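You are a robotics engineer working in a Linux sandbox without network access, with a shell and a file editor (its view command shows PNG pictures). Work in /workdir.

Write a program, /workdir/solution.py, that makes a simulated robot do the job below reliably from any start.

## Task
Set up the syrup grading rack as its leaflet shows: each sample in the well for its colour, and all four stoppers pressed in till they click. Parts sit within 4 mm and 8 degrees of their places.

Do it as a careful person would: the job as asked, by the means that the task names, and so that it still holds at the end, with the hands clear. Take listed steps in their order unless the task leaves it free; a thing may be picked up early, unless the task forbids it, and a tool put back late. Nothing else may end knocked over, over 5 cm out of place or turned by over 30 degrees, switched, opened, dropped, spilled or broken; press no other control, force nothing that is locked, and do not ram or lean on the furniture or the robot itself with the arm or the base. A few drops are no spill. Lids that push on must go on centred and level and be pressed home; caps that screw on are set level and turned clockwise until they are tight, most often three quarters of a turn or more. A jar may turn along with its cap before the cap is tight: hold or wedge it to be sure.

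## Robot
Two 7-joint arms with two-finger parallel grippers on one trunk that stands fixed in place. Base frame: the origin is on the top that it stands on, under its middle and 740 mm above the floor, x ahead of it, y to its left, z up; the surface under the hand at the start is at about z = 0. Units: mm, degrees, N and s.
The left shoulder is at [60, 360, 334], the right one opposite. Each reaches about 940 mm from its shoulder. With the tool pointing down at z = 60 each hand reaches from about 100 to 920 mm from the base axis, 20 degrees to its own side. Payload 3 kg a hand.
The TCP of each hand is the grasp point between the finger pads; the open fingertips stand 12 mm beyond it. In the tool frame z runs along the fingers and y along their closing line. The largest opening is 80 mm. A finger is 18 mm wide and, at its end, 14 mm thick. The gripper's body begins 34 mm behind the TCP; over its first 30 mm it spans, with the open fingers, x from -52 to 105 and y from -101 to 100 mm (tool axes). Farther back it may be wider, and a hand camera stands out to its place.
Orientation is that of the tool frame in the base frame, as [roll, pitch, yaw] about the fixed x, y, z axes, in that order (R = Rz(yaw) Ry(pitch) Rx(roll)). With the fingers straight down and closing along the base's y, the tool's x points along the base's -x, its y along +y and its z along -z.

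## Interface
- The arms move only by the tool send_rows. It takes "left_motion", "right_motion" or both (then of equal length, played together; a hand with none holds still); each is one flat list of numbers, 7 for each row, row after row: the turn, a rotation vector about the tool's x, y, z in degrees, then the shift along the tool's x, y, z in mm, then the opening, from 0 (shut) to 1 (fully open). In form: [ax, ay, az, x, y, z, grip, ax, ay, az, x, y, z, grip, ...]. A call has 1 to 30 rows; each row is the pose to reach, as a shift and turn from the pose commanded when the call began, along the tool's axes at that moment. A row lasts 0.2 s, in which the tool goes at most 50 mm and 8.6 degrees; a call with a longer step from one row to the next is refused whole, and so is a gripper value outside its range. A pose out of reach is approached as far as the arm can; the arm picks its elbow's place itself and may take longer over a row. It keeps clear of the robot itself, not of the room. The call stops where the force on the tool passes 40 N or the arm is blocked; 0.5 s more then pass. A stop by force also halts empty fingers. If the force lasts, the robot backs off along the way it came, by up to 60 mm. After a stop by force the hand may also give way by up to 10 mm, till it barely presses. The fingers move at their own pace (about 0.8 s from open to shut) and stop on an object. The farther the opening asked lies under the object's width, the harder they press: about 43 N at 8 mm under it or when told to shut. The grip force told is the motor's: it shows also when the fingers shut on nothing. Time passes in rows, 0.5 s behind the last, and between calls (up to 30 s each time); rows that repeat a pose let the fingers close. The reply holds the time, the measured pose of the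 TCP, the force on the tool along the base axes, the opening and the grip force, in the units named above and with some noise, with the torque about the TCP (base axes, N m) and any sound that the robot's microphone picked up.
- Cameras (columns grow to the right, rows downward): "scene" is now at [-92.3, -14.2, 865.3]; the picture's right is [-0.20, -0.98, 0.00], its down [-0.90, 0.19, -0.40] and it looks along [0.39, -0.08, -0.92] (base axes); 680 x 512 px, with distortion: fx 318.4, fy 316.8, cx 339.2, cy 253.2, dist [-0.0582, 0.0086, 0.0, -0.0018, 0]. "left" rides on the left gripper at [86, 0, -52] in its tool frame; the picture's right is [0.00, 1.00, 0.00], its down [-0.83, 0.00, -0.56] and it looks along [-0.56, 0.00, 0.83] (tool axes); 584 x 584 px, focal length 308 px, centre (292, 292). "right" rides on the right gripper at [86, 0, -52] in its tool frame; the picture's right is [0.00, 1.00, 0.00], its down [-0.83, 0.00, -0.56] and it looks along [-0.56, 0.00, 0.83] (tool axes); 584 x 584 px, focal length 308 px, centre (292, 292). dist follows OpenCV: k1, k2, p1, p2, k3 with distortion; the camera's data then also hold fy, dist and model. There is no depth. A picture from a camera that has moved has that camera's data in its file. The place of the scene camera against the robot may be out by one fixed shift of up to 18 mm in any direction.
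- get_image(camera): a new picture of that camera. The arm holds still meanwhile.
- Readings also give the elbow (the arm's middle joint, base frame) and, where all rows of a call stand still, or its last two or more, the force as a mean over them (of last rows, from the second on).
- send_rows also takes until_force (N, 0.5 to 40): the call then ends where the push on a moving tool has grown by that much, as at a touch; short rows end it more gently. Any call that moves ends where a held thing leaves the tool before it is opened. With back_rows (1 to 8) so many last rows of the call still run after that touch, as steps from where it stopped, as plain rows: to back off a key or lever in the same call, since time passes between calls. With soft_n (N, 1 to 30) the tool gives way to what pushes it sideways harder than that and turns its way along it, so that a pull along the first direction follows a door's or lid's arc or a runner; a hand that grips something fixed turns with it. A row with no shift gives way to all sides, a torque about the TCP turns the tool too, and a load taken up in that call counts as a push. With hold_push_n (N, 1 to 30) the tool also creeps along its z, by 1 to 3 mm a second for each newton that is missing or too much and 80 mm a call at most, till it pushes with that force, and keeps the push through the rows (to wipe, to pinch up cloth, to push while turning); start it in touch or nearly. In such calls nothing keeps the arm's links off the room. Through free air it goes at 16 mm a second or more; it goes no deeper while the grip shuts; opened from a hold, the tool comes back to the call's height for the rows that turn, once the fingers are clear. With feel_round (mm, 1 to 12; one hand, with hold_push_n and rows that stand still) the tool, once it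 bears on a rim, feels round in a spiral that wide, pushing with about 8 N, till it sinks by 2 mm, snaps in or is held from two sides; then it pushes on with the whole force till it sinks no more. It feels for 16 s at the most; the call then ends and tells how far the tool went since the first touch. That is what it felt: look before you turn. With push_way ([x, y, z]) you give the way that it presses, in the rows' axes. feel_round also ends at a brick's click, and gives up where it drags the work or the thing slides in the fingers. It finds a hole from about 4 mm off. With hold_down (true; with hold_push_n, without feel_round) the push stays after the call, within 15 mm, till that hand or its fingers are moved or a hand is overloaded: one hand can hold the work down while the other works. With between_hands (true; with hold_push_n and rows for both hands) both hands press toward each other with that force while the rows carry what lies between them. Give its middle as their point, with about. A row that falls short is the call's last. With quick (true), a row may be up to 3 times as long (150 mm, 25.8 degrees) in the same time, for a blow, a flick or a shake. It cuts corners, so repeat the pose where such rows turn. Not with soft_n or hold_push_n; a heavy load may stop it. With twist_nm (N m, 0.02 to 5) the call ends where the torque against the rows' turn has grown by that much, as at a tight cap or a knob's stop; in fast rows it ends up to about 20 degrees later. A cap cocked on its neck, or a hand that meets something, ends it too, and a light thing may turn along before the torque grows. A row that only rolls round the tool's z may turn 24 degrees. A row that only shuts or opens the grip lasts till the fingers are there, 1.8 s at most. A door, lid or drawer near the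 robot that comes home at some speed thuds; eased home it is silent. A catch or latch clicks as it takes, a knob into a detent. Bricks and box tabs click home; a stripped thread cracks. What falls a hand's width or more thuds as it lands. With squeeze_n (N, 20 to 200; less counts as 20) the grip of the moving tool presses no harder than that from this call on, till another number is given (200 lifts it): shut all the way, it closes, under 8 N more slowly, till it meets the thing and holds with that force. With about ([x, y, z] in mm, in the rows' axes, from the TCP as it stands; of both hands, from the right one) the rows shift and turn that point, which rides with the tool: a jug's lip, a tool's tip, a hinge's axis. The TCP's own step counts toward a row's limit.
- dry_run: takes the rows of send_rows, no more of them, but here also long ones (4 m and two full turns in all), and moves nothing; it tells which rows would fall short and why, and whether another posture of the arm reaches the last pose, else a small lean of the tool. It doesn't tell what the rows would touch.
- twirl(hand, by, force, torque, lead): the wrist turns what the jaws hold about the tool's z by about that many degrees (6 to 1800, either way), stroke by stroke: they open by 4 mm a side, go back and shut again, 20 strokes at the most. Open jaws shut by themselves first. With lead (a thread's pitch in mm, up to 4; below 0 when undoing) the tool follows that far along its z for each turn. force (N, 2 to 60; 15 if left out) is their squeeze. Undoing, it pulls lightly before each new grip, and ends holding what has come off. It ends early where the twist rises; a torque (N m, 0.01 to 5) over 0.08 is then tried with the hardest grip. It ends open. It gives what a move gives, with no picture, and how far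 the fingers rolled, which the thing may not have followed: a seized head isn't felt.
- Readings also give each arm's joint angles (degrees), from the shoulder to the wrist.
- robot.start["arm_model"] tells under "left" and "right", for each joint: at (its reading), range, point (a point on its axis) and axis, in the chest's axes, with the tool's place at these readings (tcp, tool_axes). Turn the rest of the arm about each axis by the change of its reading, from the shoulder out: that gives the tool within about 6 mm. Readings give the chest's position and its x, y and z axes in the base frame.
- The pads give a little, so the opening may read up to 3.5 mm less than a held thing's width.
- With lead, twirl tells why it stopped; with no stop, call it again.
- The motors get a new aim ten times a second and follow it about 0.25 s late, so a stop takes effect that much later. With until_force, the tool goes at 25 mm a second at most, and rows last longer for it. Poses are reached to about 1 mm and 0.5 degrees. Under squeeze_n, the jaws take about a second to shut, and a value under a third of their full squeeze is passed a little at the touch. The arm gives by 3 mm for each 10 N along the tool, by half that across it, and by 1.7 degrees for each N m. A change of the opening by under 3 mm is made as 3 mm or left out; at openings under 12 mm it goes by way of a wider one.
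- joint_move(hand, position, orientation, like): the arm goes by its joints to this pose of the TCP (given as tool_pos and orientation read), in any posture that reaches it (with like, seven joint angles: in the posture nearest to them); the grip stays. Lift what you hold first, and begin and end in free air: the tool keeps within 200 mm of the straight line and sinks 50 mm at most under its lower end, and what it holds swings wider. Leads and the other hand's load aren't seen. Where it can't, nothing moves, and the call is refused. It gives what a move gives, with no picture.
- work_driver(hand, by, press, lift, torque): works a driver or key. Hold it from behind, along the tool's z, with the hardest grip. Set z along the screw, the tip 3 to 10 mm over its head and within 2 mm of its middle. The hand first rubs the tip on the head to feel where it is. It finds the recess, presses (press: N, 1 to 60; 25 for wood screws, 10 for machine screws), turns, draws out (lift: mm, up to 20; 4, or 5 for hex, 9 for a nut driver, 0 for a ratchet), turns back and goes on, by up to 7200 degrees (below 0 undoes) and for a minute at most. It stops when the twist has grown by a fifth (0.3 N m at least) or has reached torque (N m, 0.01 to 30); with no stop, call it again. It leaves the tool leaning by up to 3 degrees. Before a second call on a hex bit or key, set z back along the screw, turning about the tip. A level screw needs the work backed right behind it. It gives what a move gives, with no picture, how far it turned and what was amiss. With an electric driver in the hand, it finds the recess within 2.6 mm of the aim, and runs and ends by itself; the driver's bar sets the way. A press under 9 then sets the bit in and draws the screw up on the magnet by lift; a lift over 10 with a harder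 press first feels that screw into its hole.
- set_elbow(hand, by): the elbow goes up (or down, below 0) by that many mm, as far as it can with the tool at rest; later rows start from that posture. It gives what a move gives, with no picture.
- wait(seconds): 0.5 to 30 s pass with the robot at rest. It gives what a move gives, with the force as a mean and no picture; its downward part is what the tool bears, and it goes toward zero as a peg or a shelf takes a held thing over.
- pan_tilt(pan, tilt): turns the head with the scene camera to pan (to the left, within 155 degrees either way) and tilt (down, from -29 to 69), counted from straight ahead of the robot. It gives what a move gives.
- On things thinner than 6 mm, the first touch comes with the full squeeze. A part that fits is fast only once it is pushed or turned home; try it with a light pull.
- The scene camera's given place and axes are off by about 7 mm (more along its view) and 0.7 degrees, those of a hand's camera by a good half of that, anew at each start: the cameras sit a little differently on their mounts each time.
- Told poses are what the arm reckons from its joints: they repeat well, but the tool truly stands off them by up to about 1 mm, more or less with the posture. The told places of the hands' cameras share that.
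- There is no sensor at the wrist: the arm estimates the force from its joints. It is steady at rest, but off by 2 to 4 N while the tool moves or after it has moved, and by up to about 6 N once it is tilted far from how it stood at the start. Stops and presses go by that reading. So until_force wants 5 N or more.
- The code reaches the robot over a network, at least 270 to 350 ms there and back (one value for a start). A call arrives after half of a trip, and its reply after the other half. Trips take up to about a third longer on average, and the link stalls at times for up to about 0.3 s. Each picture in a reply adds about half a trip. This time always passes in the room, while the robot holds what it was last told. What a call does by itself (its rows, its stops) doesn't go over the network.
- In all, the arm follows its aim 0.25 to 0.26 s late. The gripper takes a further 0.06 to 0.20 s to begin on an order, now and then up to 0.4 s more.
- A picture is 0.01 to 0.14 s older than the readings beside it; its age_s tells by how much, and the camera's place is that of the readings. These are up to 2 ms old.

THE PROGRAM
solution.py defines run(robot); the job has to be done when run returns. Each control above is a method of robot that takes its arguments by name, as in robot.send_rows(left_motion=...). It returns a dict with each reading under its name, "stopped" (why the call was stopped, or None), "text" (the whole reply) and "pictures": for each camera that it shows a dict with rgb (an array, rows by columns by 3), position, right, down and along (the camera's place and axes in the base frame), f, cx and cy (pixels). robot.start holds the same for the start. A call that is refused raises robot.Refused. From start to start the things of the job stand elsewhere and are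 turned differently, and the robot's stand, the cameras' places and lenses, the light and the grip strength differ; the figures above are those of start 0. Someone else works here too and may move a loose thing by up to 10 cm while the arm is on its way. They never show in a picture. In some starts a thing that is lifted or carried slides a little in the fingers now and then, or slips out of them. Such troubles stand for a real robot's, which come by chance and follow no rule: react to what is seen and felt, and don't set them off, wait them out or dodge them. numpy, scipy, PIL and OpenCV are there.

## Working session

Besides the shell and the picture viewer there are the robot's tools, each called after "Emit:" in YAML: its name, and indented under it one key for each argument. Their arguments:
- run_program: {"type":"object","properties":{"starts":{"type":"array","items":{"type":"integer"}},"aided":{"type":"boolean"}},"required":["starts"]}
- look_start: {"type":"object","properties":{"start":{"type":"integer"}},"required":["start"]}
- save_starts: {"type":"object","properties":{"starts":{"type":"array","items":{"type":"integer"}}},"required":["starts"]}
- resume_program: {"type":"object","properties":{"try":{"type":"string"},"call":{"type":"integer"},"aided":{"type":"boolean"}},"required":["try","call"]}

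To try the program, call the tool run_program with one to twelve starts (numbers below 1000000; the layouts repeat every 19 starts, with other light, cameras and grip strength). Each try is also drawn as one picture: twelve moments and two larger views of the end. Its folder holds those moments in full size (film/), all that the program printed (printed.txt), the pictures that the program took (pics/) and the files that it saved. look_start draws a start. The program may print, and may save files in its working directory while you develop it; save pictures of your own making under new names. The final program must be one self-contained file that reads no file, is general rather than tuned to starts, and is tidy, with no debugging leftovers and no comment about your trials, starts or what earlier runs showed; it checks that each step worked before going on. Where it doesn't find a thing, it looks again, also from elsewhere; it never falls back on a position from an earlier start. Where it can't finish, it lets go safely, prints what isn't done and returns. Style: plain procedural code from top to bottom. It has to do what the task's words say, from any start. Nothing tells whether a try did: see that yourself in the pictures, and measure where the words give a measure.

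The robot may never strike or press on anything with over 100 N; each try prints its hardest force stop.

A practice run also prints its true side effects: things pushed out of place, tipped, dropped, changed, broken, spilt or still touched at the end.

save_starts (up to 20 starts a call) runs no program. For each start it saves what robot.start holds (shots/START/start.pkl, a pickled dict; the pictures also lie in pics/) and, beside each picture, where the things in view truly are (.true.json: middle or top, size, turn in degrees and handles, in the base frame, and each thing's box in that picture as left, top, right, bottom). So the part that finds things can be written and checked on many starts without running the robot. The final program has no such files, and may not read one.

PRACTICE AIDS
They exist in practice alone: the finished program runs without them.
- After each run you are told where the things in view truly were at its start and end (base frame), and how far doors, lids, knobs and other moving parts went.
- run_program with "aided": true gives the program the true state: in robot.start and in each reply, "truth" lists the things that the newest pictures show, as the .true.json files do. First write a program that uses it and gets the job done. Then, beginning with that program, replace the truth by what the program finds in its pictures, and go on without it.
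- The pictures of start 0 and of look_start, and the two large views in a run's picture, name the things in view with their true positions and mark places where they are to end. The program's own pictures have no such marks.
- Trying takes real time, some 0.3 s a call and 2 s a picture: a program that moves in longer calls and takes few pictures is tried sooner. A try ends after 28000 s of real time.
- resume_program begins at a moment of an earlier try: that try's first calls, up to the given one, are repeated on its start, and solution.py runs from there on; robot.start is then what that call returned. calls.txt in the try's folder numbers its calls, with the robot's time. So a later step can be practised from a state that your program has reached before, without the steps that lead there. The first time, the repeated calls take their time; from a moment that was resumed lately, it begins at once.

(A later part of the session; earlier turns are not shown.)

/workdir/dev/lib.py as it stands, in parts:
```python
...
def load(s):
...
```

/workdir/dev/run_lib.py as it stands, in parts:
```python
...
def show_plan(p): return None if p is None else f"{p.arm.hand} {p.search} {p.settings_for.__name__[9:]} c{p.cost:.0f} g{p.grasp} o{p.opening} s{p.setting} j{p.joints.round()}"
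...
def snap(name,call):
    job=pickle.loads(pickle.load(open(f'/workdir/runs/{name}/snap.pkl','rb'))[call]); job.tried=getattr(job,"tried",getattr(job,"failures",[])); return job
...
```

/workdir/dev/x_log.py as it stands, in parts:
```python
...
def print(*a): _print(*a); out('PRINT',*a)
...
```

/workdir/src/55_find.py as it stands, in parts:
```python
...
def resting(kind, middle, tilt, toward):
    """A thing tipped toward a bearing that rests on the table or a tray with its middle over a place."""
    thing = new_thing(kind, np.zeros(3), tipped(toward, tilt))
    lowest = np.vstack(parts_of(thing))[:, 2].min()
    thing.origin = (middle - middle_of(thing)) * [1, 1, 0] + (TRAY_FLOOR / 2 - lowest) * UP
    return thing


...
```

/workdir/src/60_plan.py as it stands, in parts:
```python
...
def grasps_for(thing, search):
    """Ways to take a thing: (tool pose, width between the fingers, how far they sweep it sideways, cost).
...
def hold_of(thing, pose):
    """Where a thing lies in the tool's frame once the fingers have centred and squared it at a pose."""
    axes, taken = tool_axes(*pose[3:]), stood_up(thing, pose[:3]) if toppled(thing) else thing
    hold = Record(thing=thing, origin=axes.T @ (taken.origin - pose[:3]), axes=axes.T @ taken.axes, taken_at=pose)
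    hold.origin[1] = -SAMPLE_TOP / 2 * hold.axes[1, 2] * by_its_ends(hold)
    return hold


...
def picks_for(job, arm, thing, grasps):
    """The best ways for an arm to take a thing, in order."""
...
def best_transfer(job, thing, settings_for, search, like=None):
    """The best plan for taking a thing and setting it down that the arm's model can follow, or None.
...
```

Emit:
run_program:
  starts: [171,172,173,174,175,176,177,178,179,180]

```text
start 171: the program ran to its end; ended at 1264 s after 445 calls; force stops 0; side effects: none; picture: runs/036_start171/film.png
truly, at the start (base frame, mm): grading rack middle [356.0, -76.0, 20.0], turned -85.0 degrees; golden syrup sample middle [389.0, 161.0, 43.0], turned -129.0 degrees; amber syrup sample middle [117.0, 190.0, 37.0], turned -129.0 degrees; dark syrup sample middle [342.0, 262.0, 43.0], turned -13.0 degrees; very dark syrup sample middle [283.0, 163.0, 43.0], turned -95.0 degrees; hydrometer middle [349.0, -365.0, 72.0], turned -93.0 degrees; backing plate middle [414.0, -369.0, 51.0], turned -93.0 degrees; stopper middle [231.0, -210.0, 12.0], turned -139.0 degrees; stopper middle [199.0, -292.0, 12.0], turned 153.0 degrees; stopper middle [174.0, -360.0, 12.0], turned 87.0 degrees; stopper middle [296.0, -416.0, 18.0], turned 41.0 degrees; syrup grading leaflet middle [590.0, -174.0, 133.0], turned -89.0 degrees; stopper tray middle [346.0, -365.0, 15.0], turned -93.0 degrees; sample tray middle [331.0, 187.0, 6.0], turned -86.0 degrees
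truly, at the end (base frame, mm): grading rack middle [356.0, -76.0, 20.0], turned -85.0 degrees; golden syrup sample middle [333.0, 28.0, 53.0], turned -85.0 degrees; amber syrup sample middle [339.0, -27.0, 53.0], turned -175.0 degrees; dark syrup sample middle [345.0, -82.0, 53.0], turned 5.0 degrees; very dark syrup sample middle [349.0, -136.0, 53.0], turned -85.0 degrees; hydrometer middle [354.0, -188.0, 82.0], turned -93.0 degrees; backing plate middle [378.0, -51.0, 61.0], turned -85.0 degrees; stopper middle [339.0, -27.0, 91.0], turned -146.0 degrees; stopper middle [345.0, -82.0, 91.0], turned 161.0 degrees; stopper middle [349.0, -136.0, 91.0], turned 87.0 degrees; stopper middle [333.0, 28.0, 91.0], turned 35.0 degrees; sample tray middle [331.0, 187.0, 6.0], turned -86.0 degrees; green t-shirt middle [409.0, 412.0, 32.0], its own corners (two of the hem, then the upper outer ends) [[405.0, 491.0, 1.0], [413.0, 419.0, 1.0], [311.0, 363.0, 1.0], [486.0, 467.0, 1.0]], the middle of its top edge [387.0, 328.0, 5.0], 21% lying open; syrup grading leaflet middle [590.0, -174.0, 133.0], turned -89.0 degrees
the stopper of the very dark sample: neither hand gets at the stopper at [ 174. -360.   16.]
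the stopper of the very dark sample: neither hand gets at the stopper at [ 174. -360.   16.]
the stopper of the very dark sample: neither hand gets at the stopper at [ 174. -360.   16.]
the stopper of the very dark sample: neither hand gets at the stopper at [ 174. -360.   16.]
the rack is set up

start 172: the program ran to its end; ended at 620 s after 329 calls; force stops 0; side effects: none; picture: runs/036_start172/film.png
truly, at the start (base frame, mm): grading rack middle [317.0, 126.0, 20.0], turned 136.0 degrees; golden syrup sample middle [360.0, 356.0, 43.0], turned -88.0 degrees; amber syrup sample middle [306.0, 477.0, 43.0], turned 2.0 degrees; dark syrup sample middle [313.0, 425.0, 43.0], turned 73.0 degrees; very dark syrup sample middle [287.0, 354.0, 43.0], turned -92.0 degrees; hydrometer middle [338.0, -135.0, 72.0], turned -87.0 degrees; backing plate middle [403.0, -132.0, 51.0], turned -87.0 degrees; stopper middle [339.0, -32.0, 18.0], turned 118.0 degrees; stopper middle [291.0, -156.0, 18.0], turned -154.0 degrees; stopper middle [132.0, -199.0, 12.0], turned -11.0 degrees; stopper middle [170.0, -130.0, 12.0], turned 126.0 degrees; syrup grading leaflet middle [583.0, 123.0, 133.0], turned -91.0 degrees; sample tray middle [332.0, 400.0, 6.0], turned -89.0 degrees; green t-shirt middle [409.0, 612.0, 32.0], its own corners (two of the hem, then the upper outer ends) [[405.0, 691.0, 1.0], [413.0, 619.0, 1.0], [311.0, 563.0, 1.0], [486.0, 667.0, 1.0]], the middle of its top edge [387.0, 528.0, 5.0], 21% lying open; stopper tray middle [335.0, -135.0, 15.0], turned -87.0 degrees
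truly, at the end (base frame, mm): grading rack middle [317.0, 126.0, 20.0], turned 136.0 degrees; golden syrup sample middle [402.0, 62.0, 53.0], turned -134.0 degrees; amber syrup sample middle [362.0, 101.0, 53.0], turned -44.0 degrees; dark syrup sample middle [323.0, 138.0, 53.0], turned -44.0 degrees; very dark syrup sample middle [282.0, 177.0, 53.0], turned -134.0 degrees; hydrometer middle [245.0, 211.0, 82.0], turned -85.0 degrees; backing plate middle [314.0, 89.0, 61.0], turned -44.0 degrees; stopper middle [402.0, 62.0, 91.0], turned 119.0 degrees; stopper middle [362.0, 101.0, 91.0], turned -158.0 degrees; stopper middle [282.0, 177.0, 91.0], turned -46.0 degrees; stopper middle [323.0, 138.0, 91.0], turned 113.0 degrees; syrup grading leaflet middle [583.0, 123.0, 133.0], turned -91.0 degrees; stopper tray middle [336.0, -135.0, 15.0], turned -87.0 degrees; sample tray middle [332.0, 400.0, 6.0], turned -89.0 degrees
the rack is set up

start 173: the program ran to its end; ended at 958 s after 469 calls; force stops 0; side effects: none; picture: runs/036_start173/film.png
truly, at the start (base frame, mm): grading rack middle [325.0, 144.0, 20.0], turned -133.0 degrees; golden syrup sample middle [400.0, 342.0, 43.0], turned 147.0 degrees; amber syrup sample middle [283.0, 415.0, 43.0], turned -179.0 degrees; dark syrup sample middle [402.0, 407.0, 43.0], turned -53.0 degrees; very dark syrup sample middle [333.0, 338.0, 43.0], turned 11.0 degrees; hydrometer middle [333.0, -150.0, 72.0], turned -90.0 degrees; backing plate middle [398.0, -150.0, 51.0], turned -90.0 degrees; stopper middle [301.0, -18.0, 12.0], turned -132.0 degrees; stopper middle [267.0, -204.0, 18.0], turned -33.0 degrees; stopper middle [128.0, -221.0, 12.0], turned -77.0 degrees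; stopper middle [167.0, -114.0, 12.0], turned 9.0 degrees; syrup grading leaflet middle [581.0, 125.0, 133.0], turned -93.0 degrees; green t-shirt middle [409.0, 612.0, 32.0], its own corners (two of the hem, then the upper outer ends) [[405.0, 691.0, 1.0], [413.0, 619.0, 1.0], [311.0, 563.0, 1.0], [486.0, 667.0, 1.0]], the middle of its top edge [387.0, 528.0, 5.0], 21% lying open; sample tray middle [330.0, 395.0, 6.0], turned -90.0 degrees
truly, at the end (base frame, mm): grading rack middle [325.0, 144.0, 20.0], turned -133.0 degrees; golden syrup sample middle [389.0, 230.0, 53.0], turned 137.0 degrees; amber syrup sample middle [351.0, 187.0, 53.0], turned 137.0 degrees; dark syrup sample middle [314.0, 148.0, 53.0], turned -133.0 degrees; very dark syrup sample middle [276.0, 108.0, 53.0], turned -44.0 degrees; hydrometer middle [240.0, 71.0, 82.0], turned -89.0 degrees; backing plate middle [362.0, 140.0, 61.0], turned -133.0 degrees; stopper middle [389.0, 230.0, 91.0], turned -144.0 degrees; stopper middle [351.0, 187.0, 91.0], turned -90.0 degrees; stopper middle [314.0, 148.0, 91.0], turned -90.0 degrees; stopper middle [276.0, 108.0, 91.0], turned -32.0 degrees; syrup grading leaflet middle [581.0, 125.0, 133.0], turned -93.0 degrees; stopper tray middle [330.0, -150.0, 15.0], turned -90.0 degrees; sample tray middle [330.0, 395.0, 6.0], turned -90.0 degrees
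the stopper of the dark sample: the stopper isn't at [ 166. -114.   17.]
the backing plate: the plate isn't home
the rack is set up

start 174: the program ran to its end; ended at 670 s after 364 calls; force stops 0; side effects: none; picture: runs/036_start174/film.png
truly, at the start (base frame, mm): grading rack middle [327.0, 74.0, 20.0], turned -125.0 degrees; golden syrup sample middle [412.0, 266.0, 43.0], turned 57.0 degrees; amber syrup sample middle [285.0, 410.0, 43.0], turned 80.0 degrees; dark syrup sample middle [337.0, 359.0, 43.0], turned -89.0 degrees; very dark syrup sample middle [344.0, 418.0, 43.0], turned 112.0 degrees; hydrometer middle [345.0, -215.0, 72.0], turned -89.0 degrees; backing plate middle [408.0, -214.0, 51.0], turned -89.0 degrees; stopper middle [321.0, -129.0, 18.0], turned -167.0 degrees; stopper middle [209.0, -247.0, 12.0], turned 84.0 degrees; stopper middle [257.0, -225.0, 18.0], turned -106.0 degrees; stopper middle [197.0, -187.0, 12.0], turned -96.0 degrees; syrup grading leaflet middle [589.0, 96.0, 133.0], turned -92.0 degrees; sample tray middle [348.0, 345.0, 6.0], turned -94.0 degrees; stopper tray middle [342.0, -215.0, 15.0], turned -89.0 degrees; green t-shirt middle [409.0, 562.0, 32.0], its own corners (two of the hem, then the upper outer ends) [[405.0, 641.0, 1.0], [413.0, 569.0, 1.0], [311.0, 513.0, 1.0], [486.0, 617.0, 1.0]], the middle of its top edge [387.0, 478.0, 5.0], 21% lying open
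truly, at the end (base frame, mm): grading rack middle [327.0, 74.0, 20.0], turned -125.0 degrees; golden syrup sample middle [376.0, 167.0, 53.0], turned 55.0 degrees; amber syrup sample middle [346.0, 121.0, 53.0], turned 55.0 degrees; dark syrup sample middle [314.0, 76.0, 53.0], turned -125.0 degrees; very dark syrup sample middle [283.0, 30.0, 53.0], turned 55.0 degrees; hydrometer middle [253.0, -12.0, 82.0], turned -90.0 degrees; backing plate middle [363.0, 77.0, 61.0], turned -125.0 degrees; stopper middle [376.0, 167.0, 91.0], turned -165.0 degrees; stopper middle [283.0, 30.0, 91.0], turned 77.0 degrees; stopper middle [346.0, 121.0, 91.0], turned -82.0 degrees; stopper middle [314.0, 76.0, 91.0], turned -88.0 degrees; stopper tray middle [338.0, -215.0, 15.0], turned -89.0 degrees; syrup grading leaflet middle [589.0, 96.0, 133.0], turned -92.0 degrees
the stopper of the amber sample: the stopper isn't at [ 257. -225.   24.]
the rack is set up

start 175: the program ran to its end; ended at 959 s after 462 calls; force stops 0; side effects: none; picture: runs/036_start175/film.png
truly, at the start (base frame, mm): grading rack middle [376.0, 86.0, 20.0], turned -87.0 degrees; golden syrup sample middle [357.0, 286.0, 43.0], turned -14.0 degrees; amber syrup sample middle [259.0, 378.0, 43.0], turned -163.0 degrees; dark syrup sample middle [340.0, 423.0, 43.0], turned -8.0 degrees; very dark syrup sample middle [285.0, 300.0, 43.0], turned -93.0 degrees; hydrometer middle [333.0, -200.0, 72.0], turned -90.0 degrees; backing plate middle [398.0, -200.0, 51.0], turned -90.0 degrees; stopper middle [277.0, -27.0, 12.0], turned -54.0 degrees; stopper middle [153.0, -238.0, 12.0], turned -61.0 degrees; stopper middle [205.0, -227.0, 12.0], turned -172.0 degrees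; stopper middle [200.0, -275.0, 12.0], turned 25.0 degrees; syrup grading leaflet middle [580.0, 111.0, 133.0], turned -88.0 degrees; stopper tray middle [330.0, -200.0, 15.0], turned -90.0 degrees; sample tray middle [330.0, 345.0, 6.0], turned -90.0 degrees; green t-shirt middle [409.0, 562.0, 32.0], its own corners (two of the hem, then the upper outer ends) [[405.0, 641.0, 1.0], [413.0, 569.0, 1.0], [311.0, 513.0, 1.0], [486.0, 617.0, 1.0]], the middle of its top edge [387.0, 478.0, 5.0], 21% lying open
truly, at the end (base frame, mm): grading rack middle [376.0, 86.0, 20.0], turned -87.0 degrees; golden syrup sample middle [358.0, 191.0, 53.0], turned 3.0 degrees; amber syrup sample middle [360.0, 134.0, 53.0], turned 93.0 degrees; dark syrup sample middle [365.0, 79.0, 53.0], turned 4.0 degrees; very dark syrup sample middle [367.0, 26.0, 53.0], turned -87.0 degrees; hydrometer middle [370.0, -27.0, 82.0], turned -93.0 degrees; backing plate middle [401.0, 110.0, 61.0], turned -87.0 degrees; stopper middle [358.0, 191.0, 91.0], turned -55.0 degrees; stopper middle [365.0, 79.0, 91.0], turned -48.0 degrees; stopper middle [360.0, 134.0, 91.0], turned -164.0 degrees; stopper middle [173.0, -335.0, 12.0], turned -63.0 degrees; stopper tray middle [329.0, -200.0, 15.0], turned -90.0 degrees; syrup grading leaflet middle [580.0, 111.0, 133.0], turned -88.0 degrees
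the stopper of the dark sample: the stopper isn't at [ 200. -275.   17.]
the stopper of the very dark sample: neither hand gets at the stopper at [ 172. -335.    6.]
the stopper of the very dark sample: neither hand gets at the stopper at [ 172. -334.    7.]
the stopper of the very dark sample: neither hand gets at the stopper at [ 172. -335.    7.]
the stopper of the very dark sample: neither hand gets at the stopper at [ 172. -335.    6.]
the stopper of the very dark sample: neither hand gets at the stopper at [ 172. -335.    7.]
not done: the stopper of the very dark sample

start 176: the program ran to its end; ended at 910 s after 462 calls; force stops 0; side effects: none; picture: runs/036_start176/film.png
truly, at the start (base frame, mm): grading rack middle [314.0, -5.0, 20.0], turned 179.0 degrees; golden syrup sample middle [401.0, 254.0, 43.0], turned 131.0 degrees; amber syrup sample middle [260.0, 354.0, 43.0], turned 68.0 degrees; dark syrup sample middle [389.0, 316.0, 43.0], turned -153.0 degrees; very dark syrup sample middle [303.0, 266.0, 43.0], turned -121.0 degrees; hydrometer middle [331.0, -253.0, 72.0], turned -87.0 degrees; backing plate middle [394.0, -249.0, 51.0], turned -87.0 degrees; stopper middle [317.0, -168.0, 18.0], turned -20.0 degrees; stopper middle [202.0, -237.0, 10.0], turned 151.0 degrees; stopper middle [172.0, -286.0, 12.0], turned 112.0 degrees; stopper middle [240.0, -271.0, 18.0], turned -38.0 degrees; syrup grading leaflet middle [583.0, -4.0, 133.0], turned -91.0 degrees; sample tray middle [330.0, 295.0, 6.0], turned -90.0 degrees; green t-shirt middle [410.0, 512.0, 32.0], its own corners (two of the hem, then the upper outer ends) [[405.0, 591.0, 1.0], [413.0, 519.0, 1.0], [311.0, 463.0, 1.0], [486.0, 566.0, 1.0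]], the middle of its top edge [387.0, 428.0, 5.0], 21% lying open
truly, at the end (base frame, mm): grading rack middle [314.0, -5.0, 20.0], turned 179.0 degrees; golden syrup sample middle [419.0, 5.0, 53.0], turned 89.0 degrees; amber syrup sample middle [364.0, 5.0, 53.0], turned 89.0 degrees; dark syrup sample middle [310.0, 8.0, 53.0], turned -91.0 degrees; very dark syrup sample middle [254.0, 8.0, 53.0], turned -90.0 degrees; hydrometer middle [202.0, 8.0, 82.0], turned -88.0 degrees; backing plate middle [336.0, -33.0, 61.0], turned 179.0 degrees; stopper middle [254.0, 8.0, 91.0], turned -106.0 degrees; stopper middle [310.0, 8.0, 91.0], turned -109.0 degrees; stopper middle [364.0, 5.0, 91.0], turned 111.0 degrees; stopper middle [419.0, 5.0, 91.0], turned -43.0 degrees; stopper tray middle [332.0, -251.0, 15.0], turned -87.0 degrees; syrup grading leaflet middle [583.0, -4.0, 133.0], turned -91.0 degrees
the stopper of the golden sample: the stopper isn't at [ 316. -168.   24.]
the rack is set up

start 177: the program ran to its end; ended at 616 s after 329 calls; force stops 0; side effects: none; picture: runs/036_start177/film.png
truly, at the start (base frame, mm): grading rack middle [313.0, 153.0, 20.0], turned -158.0 degrees; golden syrup sample middle [375.0, 350.0, 43.0], turned -86.0 degrees; amber syrup sample middle [299.0, 418.0, 43.0], turned 45.0 degrees; dark syrup sample middle [356.0, 427.0, 43.0], turned 162.0 degrees; very dark syrup sample middle [326.0, 360.0, 43.0], turned 9.0 degrees; hydrometer middle [333.0, -150.0, 72.0], turned -90.0 degrees; backing plate middle [398.0, -150.0, 51.0], turned -90.0 degrees; stopper middle [312.0, -88.0, 18.0], turned 110.0 degrees; stopper middle [148.0, -220.0, 12.0], turned 56.0 degrees; stopper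 middle [293.0, -137.0, 18.0], turned 45.0 degrees; stopper middle [207.0, -170.0, 12.0], turned -67.0 degrees; syrup grading leaflet middle [595.0, 166.0, 133.0], turned -90.0 degrees; sample tray middle [330.0, 395.0, 6.0], turned -90.0 degrees; stopper tray middle [330.0, -150.0, 15.0], turned -90.0 degrees; green t-shirt middle [410.0, 612.0, 32.0], its own corners (two of the hem, then the upper outer ends) [[405.0, 691.0, 1.0], [413.0, 619.0, 1.0], [311.0, 563.0, 1.0], [486.0, 666.0, 1.0]], the middle of its top edge [387.0, 528.0, 5.0], 21% lying open
truly, at the end (base frame, mm): grading rack middle [313.0, 153.0, 20.0], turned -158.0 degrees; golden syrup sample middle [406.0, 203.0, 53.0], turned -68.0 degrees; amber syrup sample middle [355.0, 182.0, 53.0], turned 22.0 degrees; dark syrup sample middle [303.0, 161.0, 53.0], turned 112.0 degrees; very dark syrup sample middle [252.0, 142.0, 53.0], turned -68.0 degrees; hydrometer middle [204.0, 123.0, 82.0], turned -87.0 degrees; backing plate middle [343.0, 135.0, 61.0], turned -158.0 degrees; stopper middle [406.0, 203.0, 91.0], turned 110.0 degrees; stopper middle [252.0, 142.0, 91.0], turned -7.0 degrees; stopper middle [355.0, 182.0, 91.0], turned -179.0 degrees; stopper middle [303.0, 161.0, 91.0], turned -75.0 degrees; syrup grading leaflet middle [595.0, 166.0, 133.0], turned -90.0 degrees; stopper tray middle [329.0, -150.0, 15.0], turned -90.0 degrees; sample tray middle [330.0, 395.0, 6.0], turned -90.0 degrees
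the rack is set up

start 178: the program ran to its end; ended at 1359 s after 601 calls; force stops 0; side effects: none; picture: runs/036_start178/film.png
truly, at the start (base frame, mm): grading rack middle [309.0, -125.0, 20.0], turned -15.0 degrees; golden syrup sample middle [289.0, 42.0, 43.0], turned 128.0 degrees; amber syrup sample middle [186.0, 111.0, 37.0], turned 3.0 degrees; dark syrup sample middle [396.0, 152.0, 43.0], turned 93.0 degrees; very dark syrup sample middle [372.0, 95.0, 43.0], turned -112.0 degrees; hydrometer middle [335.0, -469.0, 72.0], turned -89.0 degrees; backing plate middle [398.0, -468.0, 51.0], turned -89.0 degrees; stopper middle [333.0, -412.0, 18.0], turned -75.0 degrees; stopper middle [299.0, -467.0, 18.0], turned 29.0 degrees; stopper middle [244.0, -513.0, 18.0], turned -24.0 degrees; syrup grading leaflet middle [592.0, -212.0, 133.0], turned -88.0 degrees; stopper tray middle [332.0, -469.0, 15.0], turned -89.0 degrees; sample tray middle [355.0, 86.0, 6.0], turned -89.0 degrees
truly, at the end (base frame, mm): grading rack middle [309.0, -125.0, 20.0], turned -15.0 degrees; golden syrup sample middle [205.0, -109.0, 53.0], turned 166.0 degrees; amber syrup sample middle [257.0, -123.0, 53.0], turned -15.0 degrees; dark syrup sample middle [310.0, -136.0, 53.0], turned 165.0 degrees; very dark syrup sample middle [363.0, -152.0, 53.0], turned -105.0 degrees; hydrometer middle [414.0, -165.0, 82.0], turned -73.0 degrees; backing plate middle [294.0, -95.0, 61.0], turned -15.0 degrees; stopper middle [205.0, -109.0, 91.0], turned -81.0 degrees; stopper middle [257.0, -123.0, 91.0], turned -156.0 degrees; stopper middle [363.0, -152.0, 91.0], turned 179.0 degrees; stopper middle [310.0, -136.0, 91.0], turned 47.0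 degrees; sample tray middle [355.0, 86.0, 6.0], turned -89.0 degrees; green t-shirt middle [409.0, 312.0, 32.0], its own corners (two of the hem, then the upper outer ends) [[405.0, 391.0, 1.0], [413.0, 319.0, 1.0], [311.0, 263.0, 1.0], [486.0, 367.0, 1.0]], the middle of its top edge [387.0, 228.0, 5.0], 21% lying open
the stopper of the very dark sample: the right arm didn't get to [ 172. -493.   76.  -55.   45.    0.] (stopped in row 8 (right hand): the held thing left the tool; the commanded pose is now the measured one)
the rack is set up

start 179: the program ran to its end; ended at 651 s after 357 calls; force stops 0; side effects: none; picture: runs/036_start179/film.png
truly, at the start (base frame, mm): grading rack middle [364.0, 27.0, 20.0], turned -77.0 degrees; golden syrup sample middle [370.0, 360.0, 43.0], turned 168.0 degrees; amber syrup sample middle [303.0, 287.0, 43.0], turned -30.0 degrees; dark syrup sample middle [374.0, 313.0, 43.0], turned -170.0 degrees; very dark syrup sample middle [304.0, 234.0, 43.0], turned 125.0 degrees; hydrometer middle [333.0, -250.0, 72.0], turned -90.0 degrees; backing plate middle [396.0, -250.0, 51.0], turned -90.0 degrees; stopper middle [245.0, -82.0, 12.0], turned 54.0 degrees; stopper middle [285.0, -248.0, 18.0], turned 68.0 degrees; stopper middle [164.0, -253.0, 12.0], turned 10.0 degrees; stopper middle [244.0, -317.0, 18.0], turned 174.0 degrees; syrup grading leaflet middle [568.0, 42.0, 133.0], turned -93.0 degrees; stopper tray middle [330.0, -250.0, 15.0], turned -90.0 degrees
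truly, at the end (base frame, mm): grading rack middle [364.0, 27.0, 20.0], turned -77.0 degrees; golden syrup sample middle [327.0, 127.0, 53.0], turned -167.0 degrees; amber syrup sample middle [341.0, 73.0, 53.0], turned 13.0 degrees; dark syrup sample middle [354.0, 19.0, 53.0], turned -167.0 degrees; very dark syrup sample middle [367.0, -35.0, 53.0], turned 103.0 degrees; hydrometer middle [378.0, -86.0, 82.0], turned -91.0 degrees; backing plate middle [387.0, 55.0, 61.0], turned -77.0 degrees; stopper middle [327.0, 127.0, 91.0], turned 41.0 degrees; stopper middle [341.0, 73.0, 91.0], turned 63.0 degrees; stopper middle [367.0, -35.0, 91.0], turned 3.0 degrees; stopper middle [354.0, 19.0, 91.0], turned 172.0 degrees; stopper tray middle [326.0, -250.0, 15.0], turned -90.0 degrees; syrup grading leaflet middle [568.0, 42.0, 133.0], turned -93.0 degrees
the stopper of the dark sample: the stopper isn't at [ 244. -317.   23.]
the rack is set up

start 180: the program ran to its end; ended at 887 s after 442 calls; force stops 0; side effects: none; picture: runs/036_start180/film.png
truly, at the start (base frame, mm): grading rack middle [384.0, 37.0, 20.0], turned -92.0 degrees; golden syrup sample middle [339.0, 298.0, 43.0], turned 28.0 degrees; amber syrup sample middle [258.0, 333.0, 43.0], turned -163.0 degrees; dark syrup sample middle [341.0, 367.0, 43.0], turned -24.0 degrees; very dark syrup sample middle [328.0, 241.0, 43.0], turned -18.0 degrees; hydrometer middle [356.0, -254.0, 72.0], turned -82.0 degrees; backing plate middle [421.0, -245.0, 51.0], turned -82.0 degrees; stopper middle [278.0, -65.0, 12.0], turned 127.0 degrees; stopper middle [166.0, -246.0, 12.0], turned -48.0 degrees; stopper middle [295.0, -263.0, 18.0], turned 121.0 degrees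; stopper middle [199.0, -298.0, 12.0], turned -80.0 degrees; syrup grading leaflet middle [591.0, 45.0, 133.0], turned -92.0 degrees; sample tray middle [330.0, 295.0, 6.0], turned -90.0 degrees; stopper tray middle [353.0, -254.0, 15.0], turned -82.0 degrees; green t-shirt middle [409.0, 512.0, 32.0], its own corners (two of the hem, then the upper outer ends) [[405.0, 591.0, 1.0], [413.0, 519.0, 1.0], [311.0, 463.0, 1.0], [486.0, 567.0, 1.0]], the middle of its top edge [387.0, 428.0, 5.0], 21% lying open
truly, at the end (base frame, mm): grading rack middle [384.0, 37.0, 20.0], turned -92.0 degrees; golden syrup sample middle [378.0, 142.0, 53.0], turned -3.0 degrees; amber syrup sample middle [374.0, 89.0, 53.0], turned 88.0 degrees; dark syrup sample middle [373.0, 32.0, 53.0], turned 177.0 degrees; very dark syrup sample middle [371.0, -23.0, 53.0], turned -2.0 degrees; hydrometer middle [368.0, -74.0, 82.0], turned -83.0 degrees; backing plate middle [413.0, 58.0, 61.0], turned -92.0 degrees; stopper middle [374.0, 89.0, 91.0], turned 17.0 degrees; stopper middle [373.0, 32.0, 91.0], turned -60.0 degrees; stopper middle [378.0, 142.0, 91.0], turned 142.0 degrees; stopper middle [371.0, -23.0, 91.0], turned -100.0 degrees; stopper tray middle [353.0, -254.0, 15.0], turned -82.0 degrees; syrup grading leaflet middle [591.0, 45.0, 133.0], turned -92.0 degrees
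the stopper of the golden sample: the stopper isn't at [278. -65.  16.]
the stopper of the amber sample: the fingers didn't get hold of the stopper
the rack is set up
```

```bash
cd /workdir; ls runs/036_start175 runs/036_start175/pics | head -20; ls runs/036_start175/pics | wc -l; tail -5 runs/036_start175/calls.txt; cat runs/036_start175/pics/$(ls runs/036_start175/pics | grep json | tail -1) | head -c 700; cat dev/truthlib.py | head -40
```

```text
runs/036_start175:
calls.txt
film
film.png
pics
printed.txt
solution.py

runs/036_start175/pics:
000_left.json
000_left.png
000_right.json
000_right.png
000_scene.json
000_scene.png
005_left.json
005_left.png
007_left.json
007_left.png
010_left.json
272
458 953.1 s get_image
459 955.4 s send_rows
460 955.7 s get_image
461 958.2 s send_rows
462 958.5 s get_image
{"position": [279.2, -119.7, 400.8], "right": [0.0039, 1.0, 0.0058], "down": [0.9709, -0.0052, 0.2394], "along": [0.2394, 0.0047, -0.9709], "f": 307.8, "cx": 292.0, "cy": 292.0, "age_s": 0.036}
NAMES = ["golden", "amber", "dark", "very dark"]
def true_things(job, truth):
    job.things=[]; job.samples=[None]*4; job.stoppers=[]; job.body=robot_points(job.arms); job.clutter=np.zeros((0,3))
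    for t in truth:
        n=t['name']
        if 'size' not in t:
            job.clutter=np.vstack([job.clutter,lathe([(90,20),(70,60),(40,100)])+np.r_[t['centre'][:2],0]]); continue
        o=np.r_[t['centre'][:2],t['foot_top_z'][0]]; A=turn('z',t['yaw'])
        if n=='grading rack': th=job.rack=new_thing('rack',o,A)
        elif n.endswith('syrup sample'): th=job.samples[NAMES.index(n[:-13])]=new_thing('sample',o,A)
        elif n=='hydrometer':
            th=job.hydrometer=new_thing('hydrometer',o); job.things.append(new_thing('tray',np.r_[o[:2],0],A))
        elif n=='backing plate': th=job.plate=new_thing('plate',o,A)
        elif n=='stopper':
            th=new_thing('stopper',np.r_[o[:2],max(o[2],0)+16]); job.stoppers.append(th)
        elif 'leaflet' in n: th=job.leaflet=new_thing('leaflet',o-A[:,1]*96,A)
        else: continue
        th.truth=t
        job.things.append(th)
```

View /workdir/runs/036_start175/film.png

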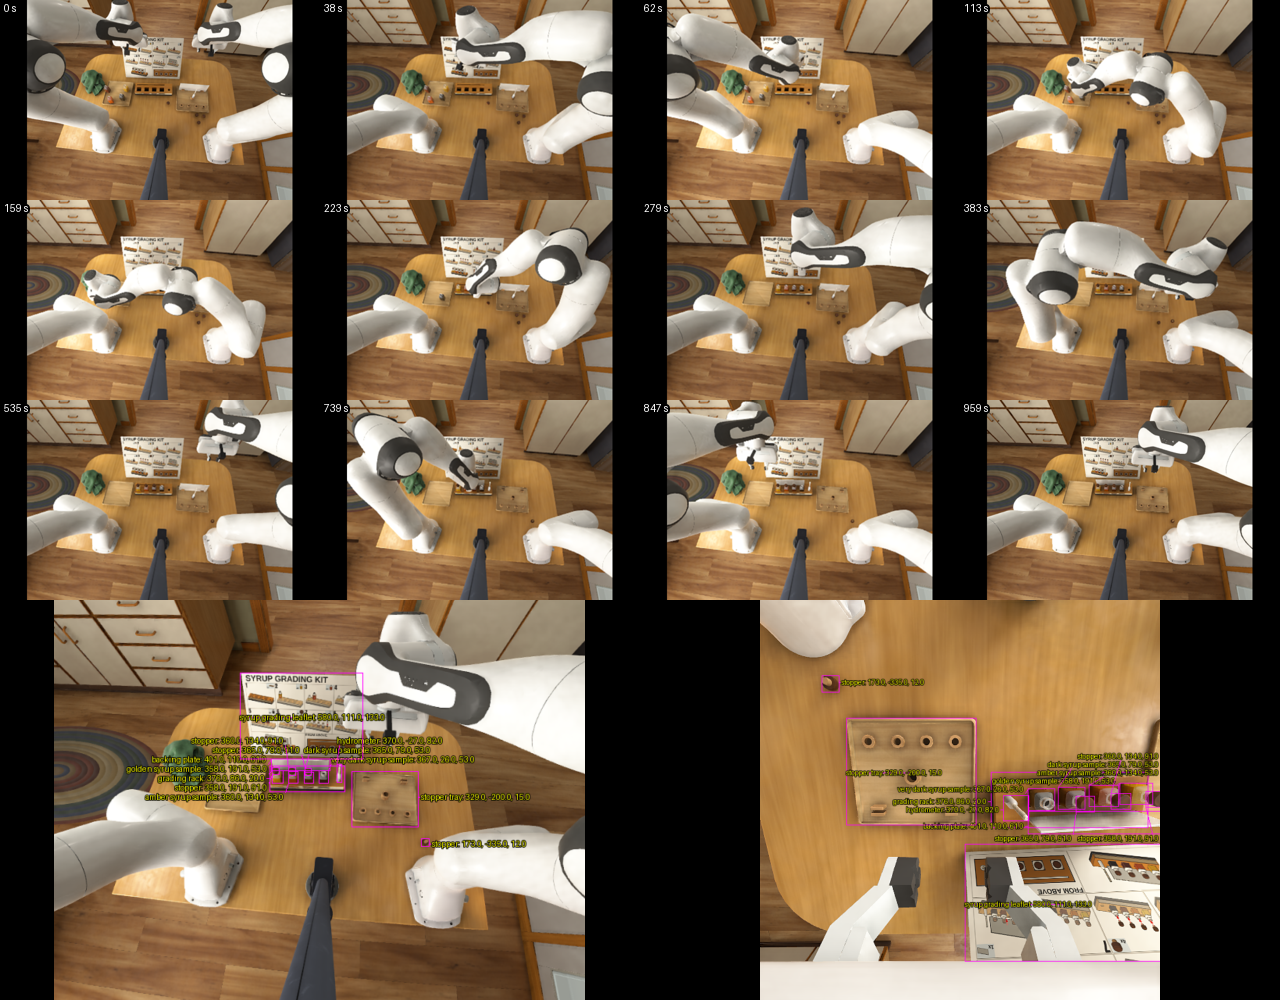

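```bash
cd /workdir; cat > dev/t_near.py <<'EOF'
from run_lib import *
import warnings; warnings.simplefilter('ignore')
def scene(name,pos,tilt,toward=0,clear=False):
    S=pickle.load(open(f'/workdir/runs/{name}/snap.pkl','rb'))
    for c in sorted(S):
        j=pickle.loads(S[c])
        if sum(t.kind=='stopper' and t.home for t in j.things)==3: break
    j.tried=[]; j.things=[t for t in j.things if t.kind!='stopper' or t.home]
    if clear: j.things=[t for t in j.things if t.kind not in('hydrometer','plate')]
    st=resting('stopper',np.r_[pos,0.],tilt,toward); st.origin[2]-=3; st.well=3; j.things.append(st)
    return j,st
if __name__=='__main__':
  for name,pos,tilt,clear in (('030_start137',(172,-335),180,True),('030_start137',(172,-335),0,True),('030_start133',(174,-360),0,False),('030_start133',(174,-360),0,True)):
    j,st=scene(name,pos,tilt,0,clear); print(name,st.origin,tilt,clear,[(t.kind,t.origin.round()) for t in j.things if t.kind in('hydrometer','tray')])
    for sf,se in ((settings_in_rack,'fine'),(settings_on_table,'coarse'),(settings_on_table,'fine'),(settings_on_table,'sweep')):
        t0=time.time(); G=[g for g in grasps_for(st,se) if sf(j,hold_of(st,g[0]))]
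        n=[len(picks_for(j,a,st,G)) for a in j.arms]; p=best_transfer(j,st,sf,se)
        print('   ',sf.__name__,se,len(G),n,show_plan(p),f'{time.time()-t0:.0f}s')
EOF
cd dev; OMP_NUM_THREADS=1 python3 t_near.py
```

```text
030_start137 [ 172.  -335.     6.5] 180 True [('tray', array([ 332., -199.,    0.]))]
    settings_in_rack fine 0 [0, 0] None 0s
    settings_on_table coarse 432 [0, 0] None 2s
    settings_on_table fine 4608 [1, 1] right fine on_table c147 g[ 179.3 -335.    18.7    0.    54.     0. ] o41.0 s[ 392.4 -462.2   29.3   60.   -24.     0. ] j[  7.  20.  -0. 165.   7.  49.  -1.] 19s
    settings_on_table sweep 4080 [0, 1] None 19s
030_start137 [ 172.  -335.    16.5] 0 True [('tray', array([ 332., -199.,    0.]))]
    settings_in_rack fine 4608 [27, 41] right fine in_rack c77 g[ 179.5 -335.7   25.5   -5.    57.     0. ] o41.0 s[371.   17.5 104.5 -56.6  57.    0. ] j[  4.  21.  -1. 163.   9.  53.  -1.] 16s
    settings_on_table coarse 432 [1, 1] left coarse on_table c119 g[ 177.3 -333.6   28.9   15.    51.     0. ] o41.0 s[ 216.4  175.5   36.1 -120.    50.     0. ] j[55. 61. 21. 79. 39. 57. 55.] 3s
    settings_on_table fine 4608 [27, 41] right fine on_table c88 g[ 179.5 -335.7   25.5   -5.    57.     0. ] o41.0 s[ 402.  -456.    33.9   -0.    50.     0. ] j[  4.  21.  -1. 163.   9.  53.  -1.] 22s
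    settings_on_table sweep 4080 [7, 7] left sweep on_table c120 g[ 189.5 -351.5   26.    30.    50.     0. ] o80.0 s[ 215.6  174.    33.  -120.    50.     0. ] j[51. 61. 27. 85. 42. 42. 61.] 22s
030_start133 [ 174.  -360.    16.5] 0 False [('hydrometer', array([197., -30.,   2.])), ('tray', array([ 350., -365.,    0.]))]
    settings_in_rack fine 4608 [12, 23] left fine in_rack c90 g[ 181.  -360.    28.9    0.    51.     0. ] o41.0 s[ 357.9 -135.9  107.9    5.6   51.     0. ] j[61. 76. 17. 48. 31. 80. 57.] 17s
    settings_on_table coarse 432 [1, 1] left coarse on_table c122 g[ 179.4 -360.    28.9    0.    51.     0. ] o41.0 s[314.6 223.5  36.1 -60.   50.    0. ] j[61. 76. 17. 49. 31. 80. 57.] 2s
    settings_on_table fine 4608 [12, 23] right fine on_table c108 g[ 181.3 -360.6   28.7   -5.    54.     0. ] o41.0 s[315.1 222.7  36.6 -60.   50.    0. ] j[ -2.  18.  -0. 165.   3.  51.  -0.] 23s
    settings_on_table sweep 4080 [5, 8] left sweep on_table c116 g[ 186.6 -380.4   26.    15.    50.     0. ] o80.0 s[315.4 222.   33.  -60.   50.    0. ] j[58. 71. 20. 61. 34. 63. 62.] 20s
030_start133 [ 174.  -360.    16.5] 0 True [('tray', array([ 350., -365.,    0.]))]
    settings_in_rack fine 4608 [12, 23] left fine in_rack c90 g[ 181.  -360.    28.9    0.    51.     0. ] o41.0 s[ 357.9 -135.9  107.9    5.6   51.     0. ] j[61. 76. 17. 48. 31. 80. 57.] 17s
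    settings_on_table coarse 432 [1, 1] left coarse on_table c122 g[ 179.4 -360.    28.9    0.    51.     0. ] o41.0 s[314.6 223.5  36.1 -60.   50.    0. ] j[61. 76. 17. 49. 31. 80. 57.] 2s
    settings_on_table fine 4608 [12, 23] right fine on_table c108 g[ 181.3 -360.6   28.7   -5.    54.     0. ] o41.0 s[315.1 222.7  36.6 -60.   50.    0. ] j[ -2.  18.  -0. 165.   3.  51.  -0.] 23s
    settings_on_table sweep 4080 [5, 8] left sweep on_table c116 g[ 186.6 -380.4   26.    15.    50.     0. ] o80.0 s[315.4 222.   33.  -60.   50.    0. ] j[58. 71. 20. 61. 34. 63. 62.] 20s
```

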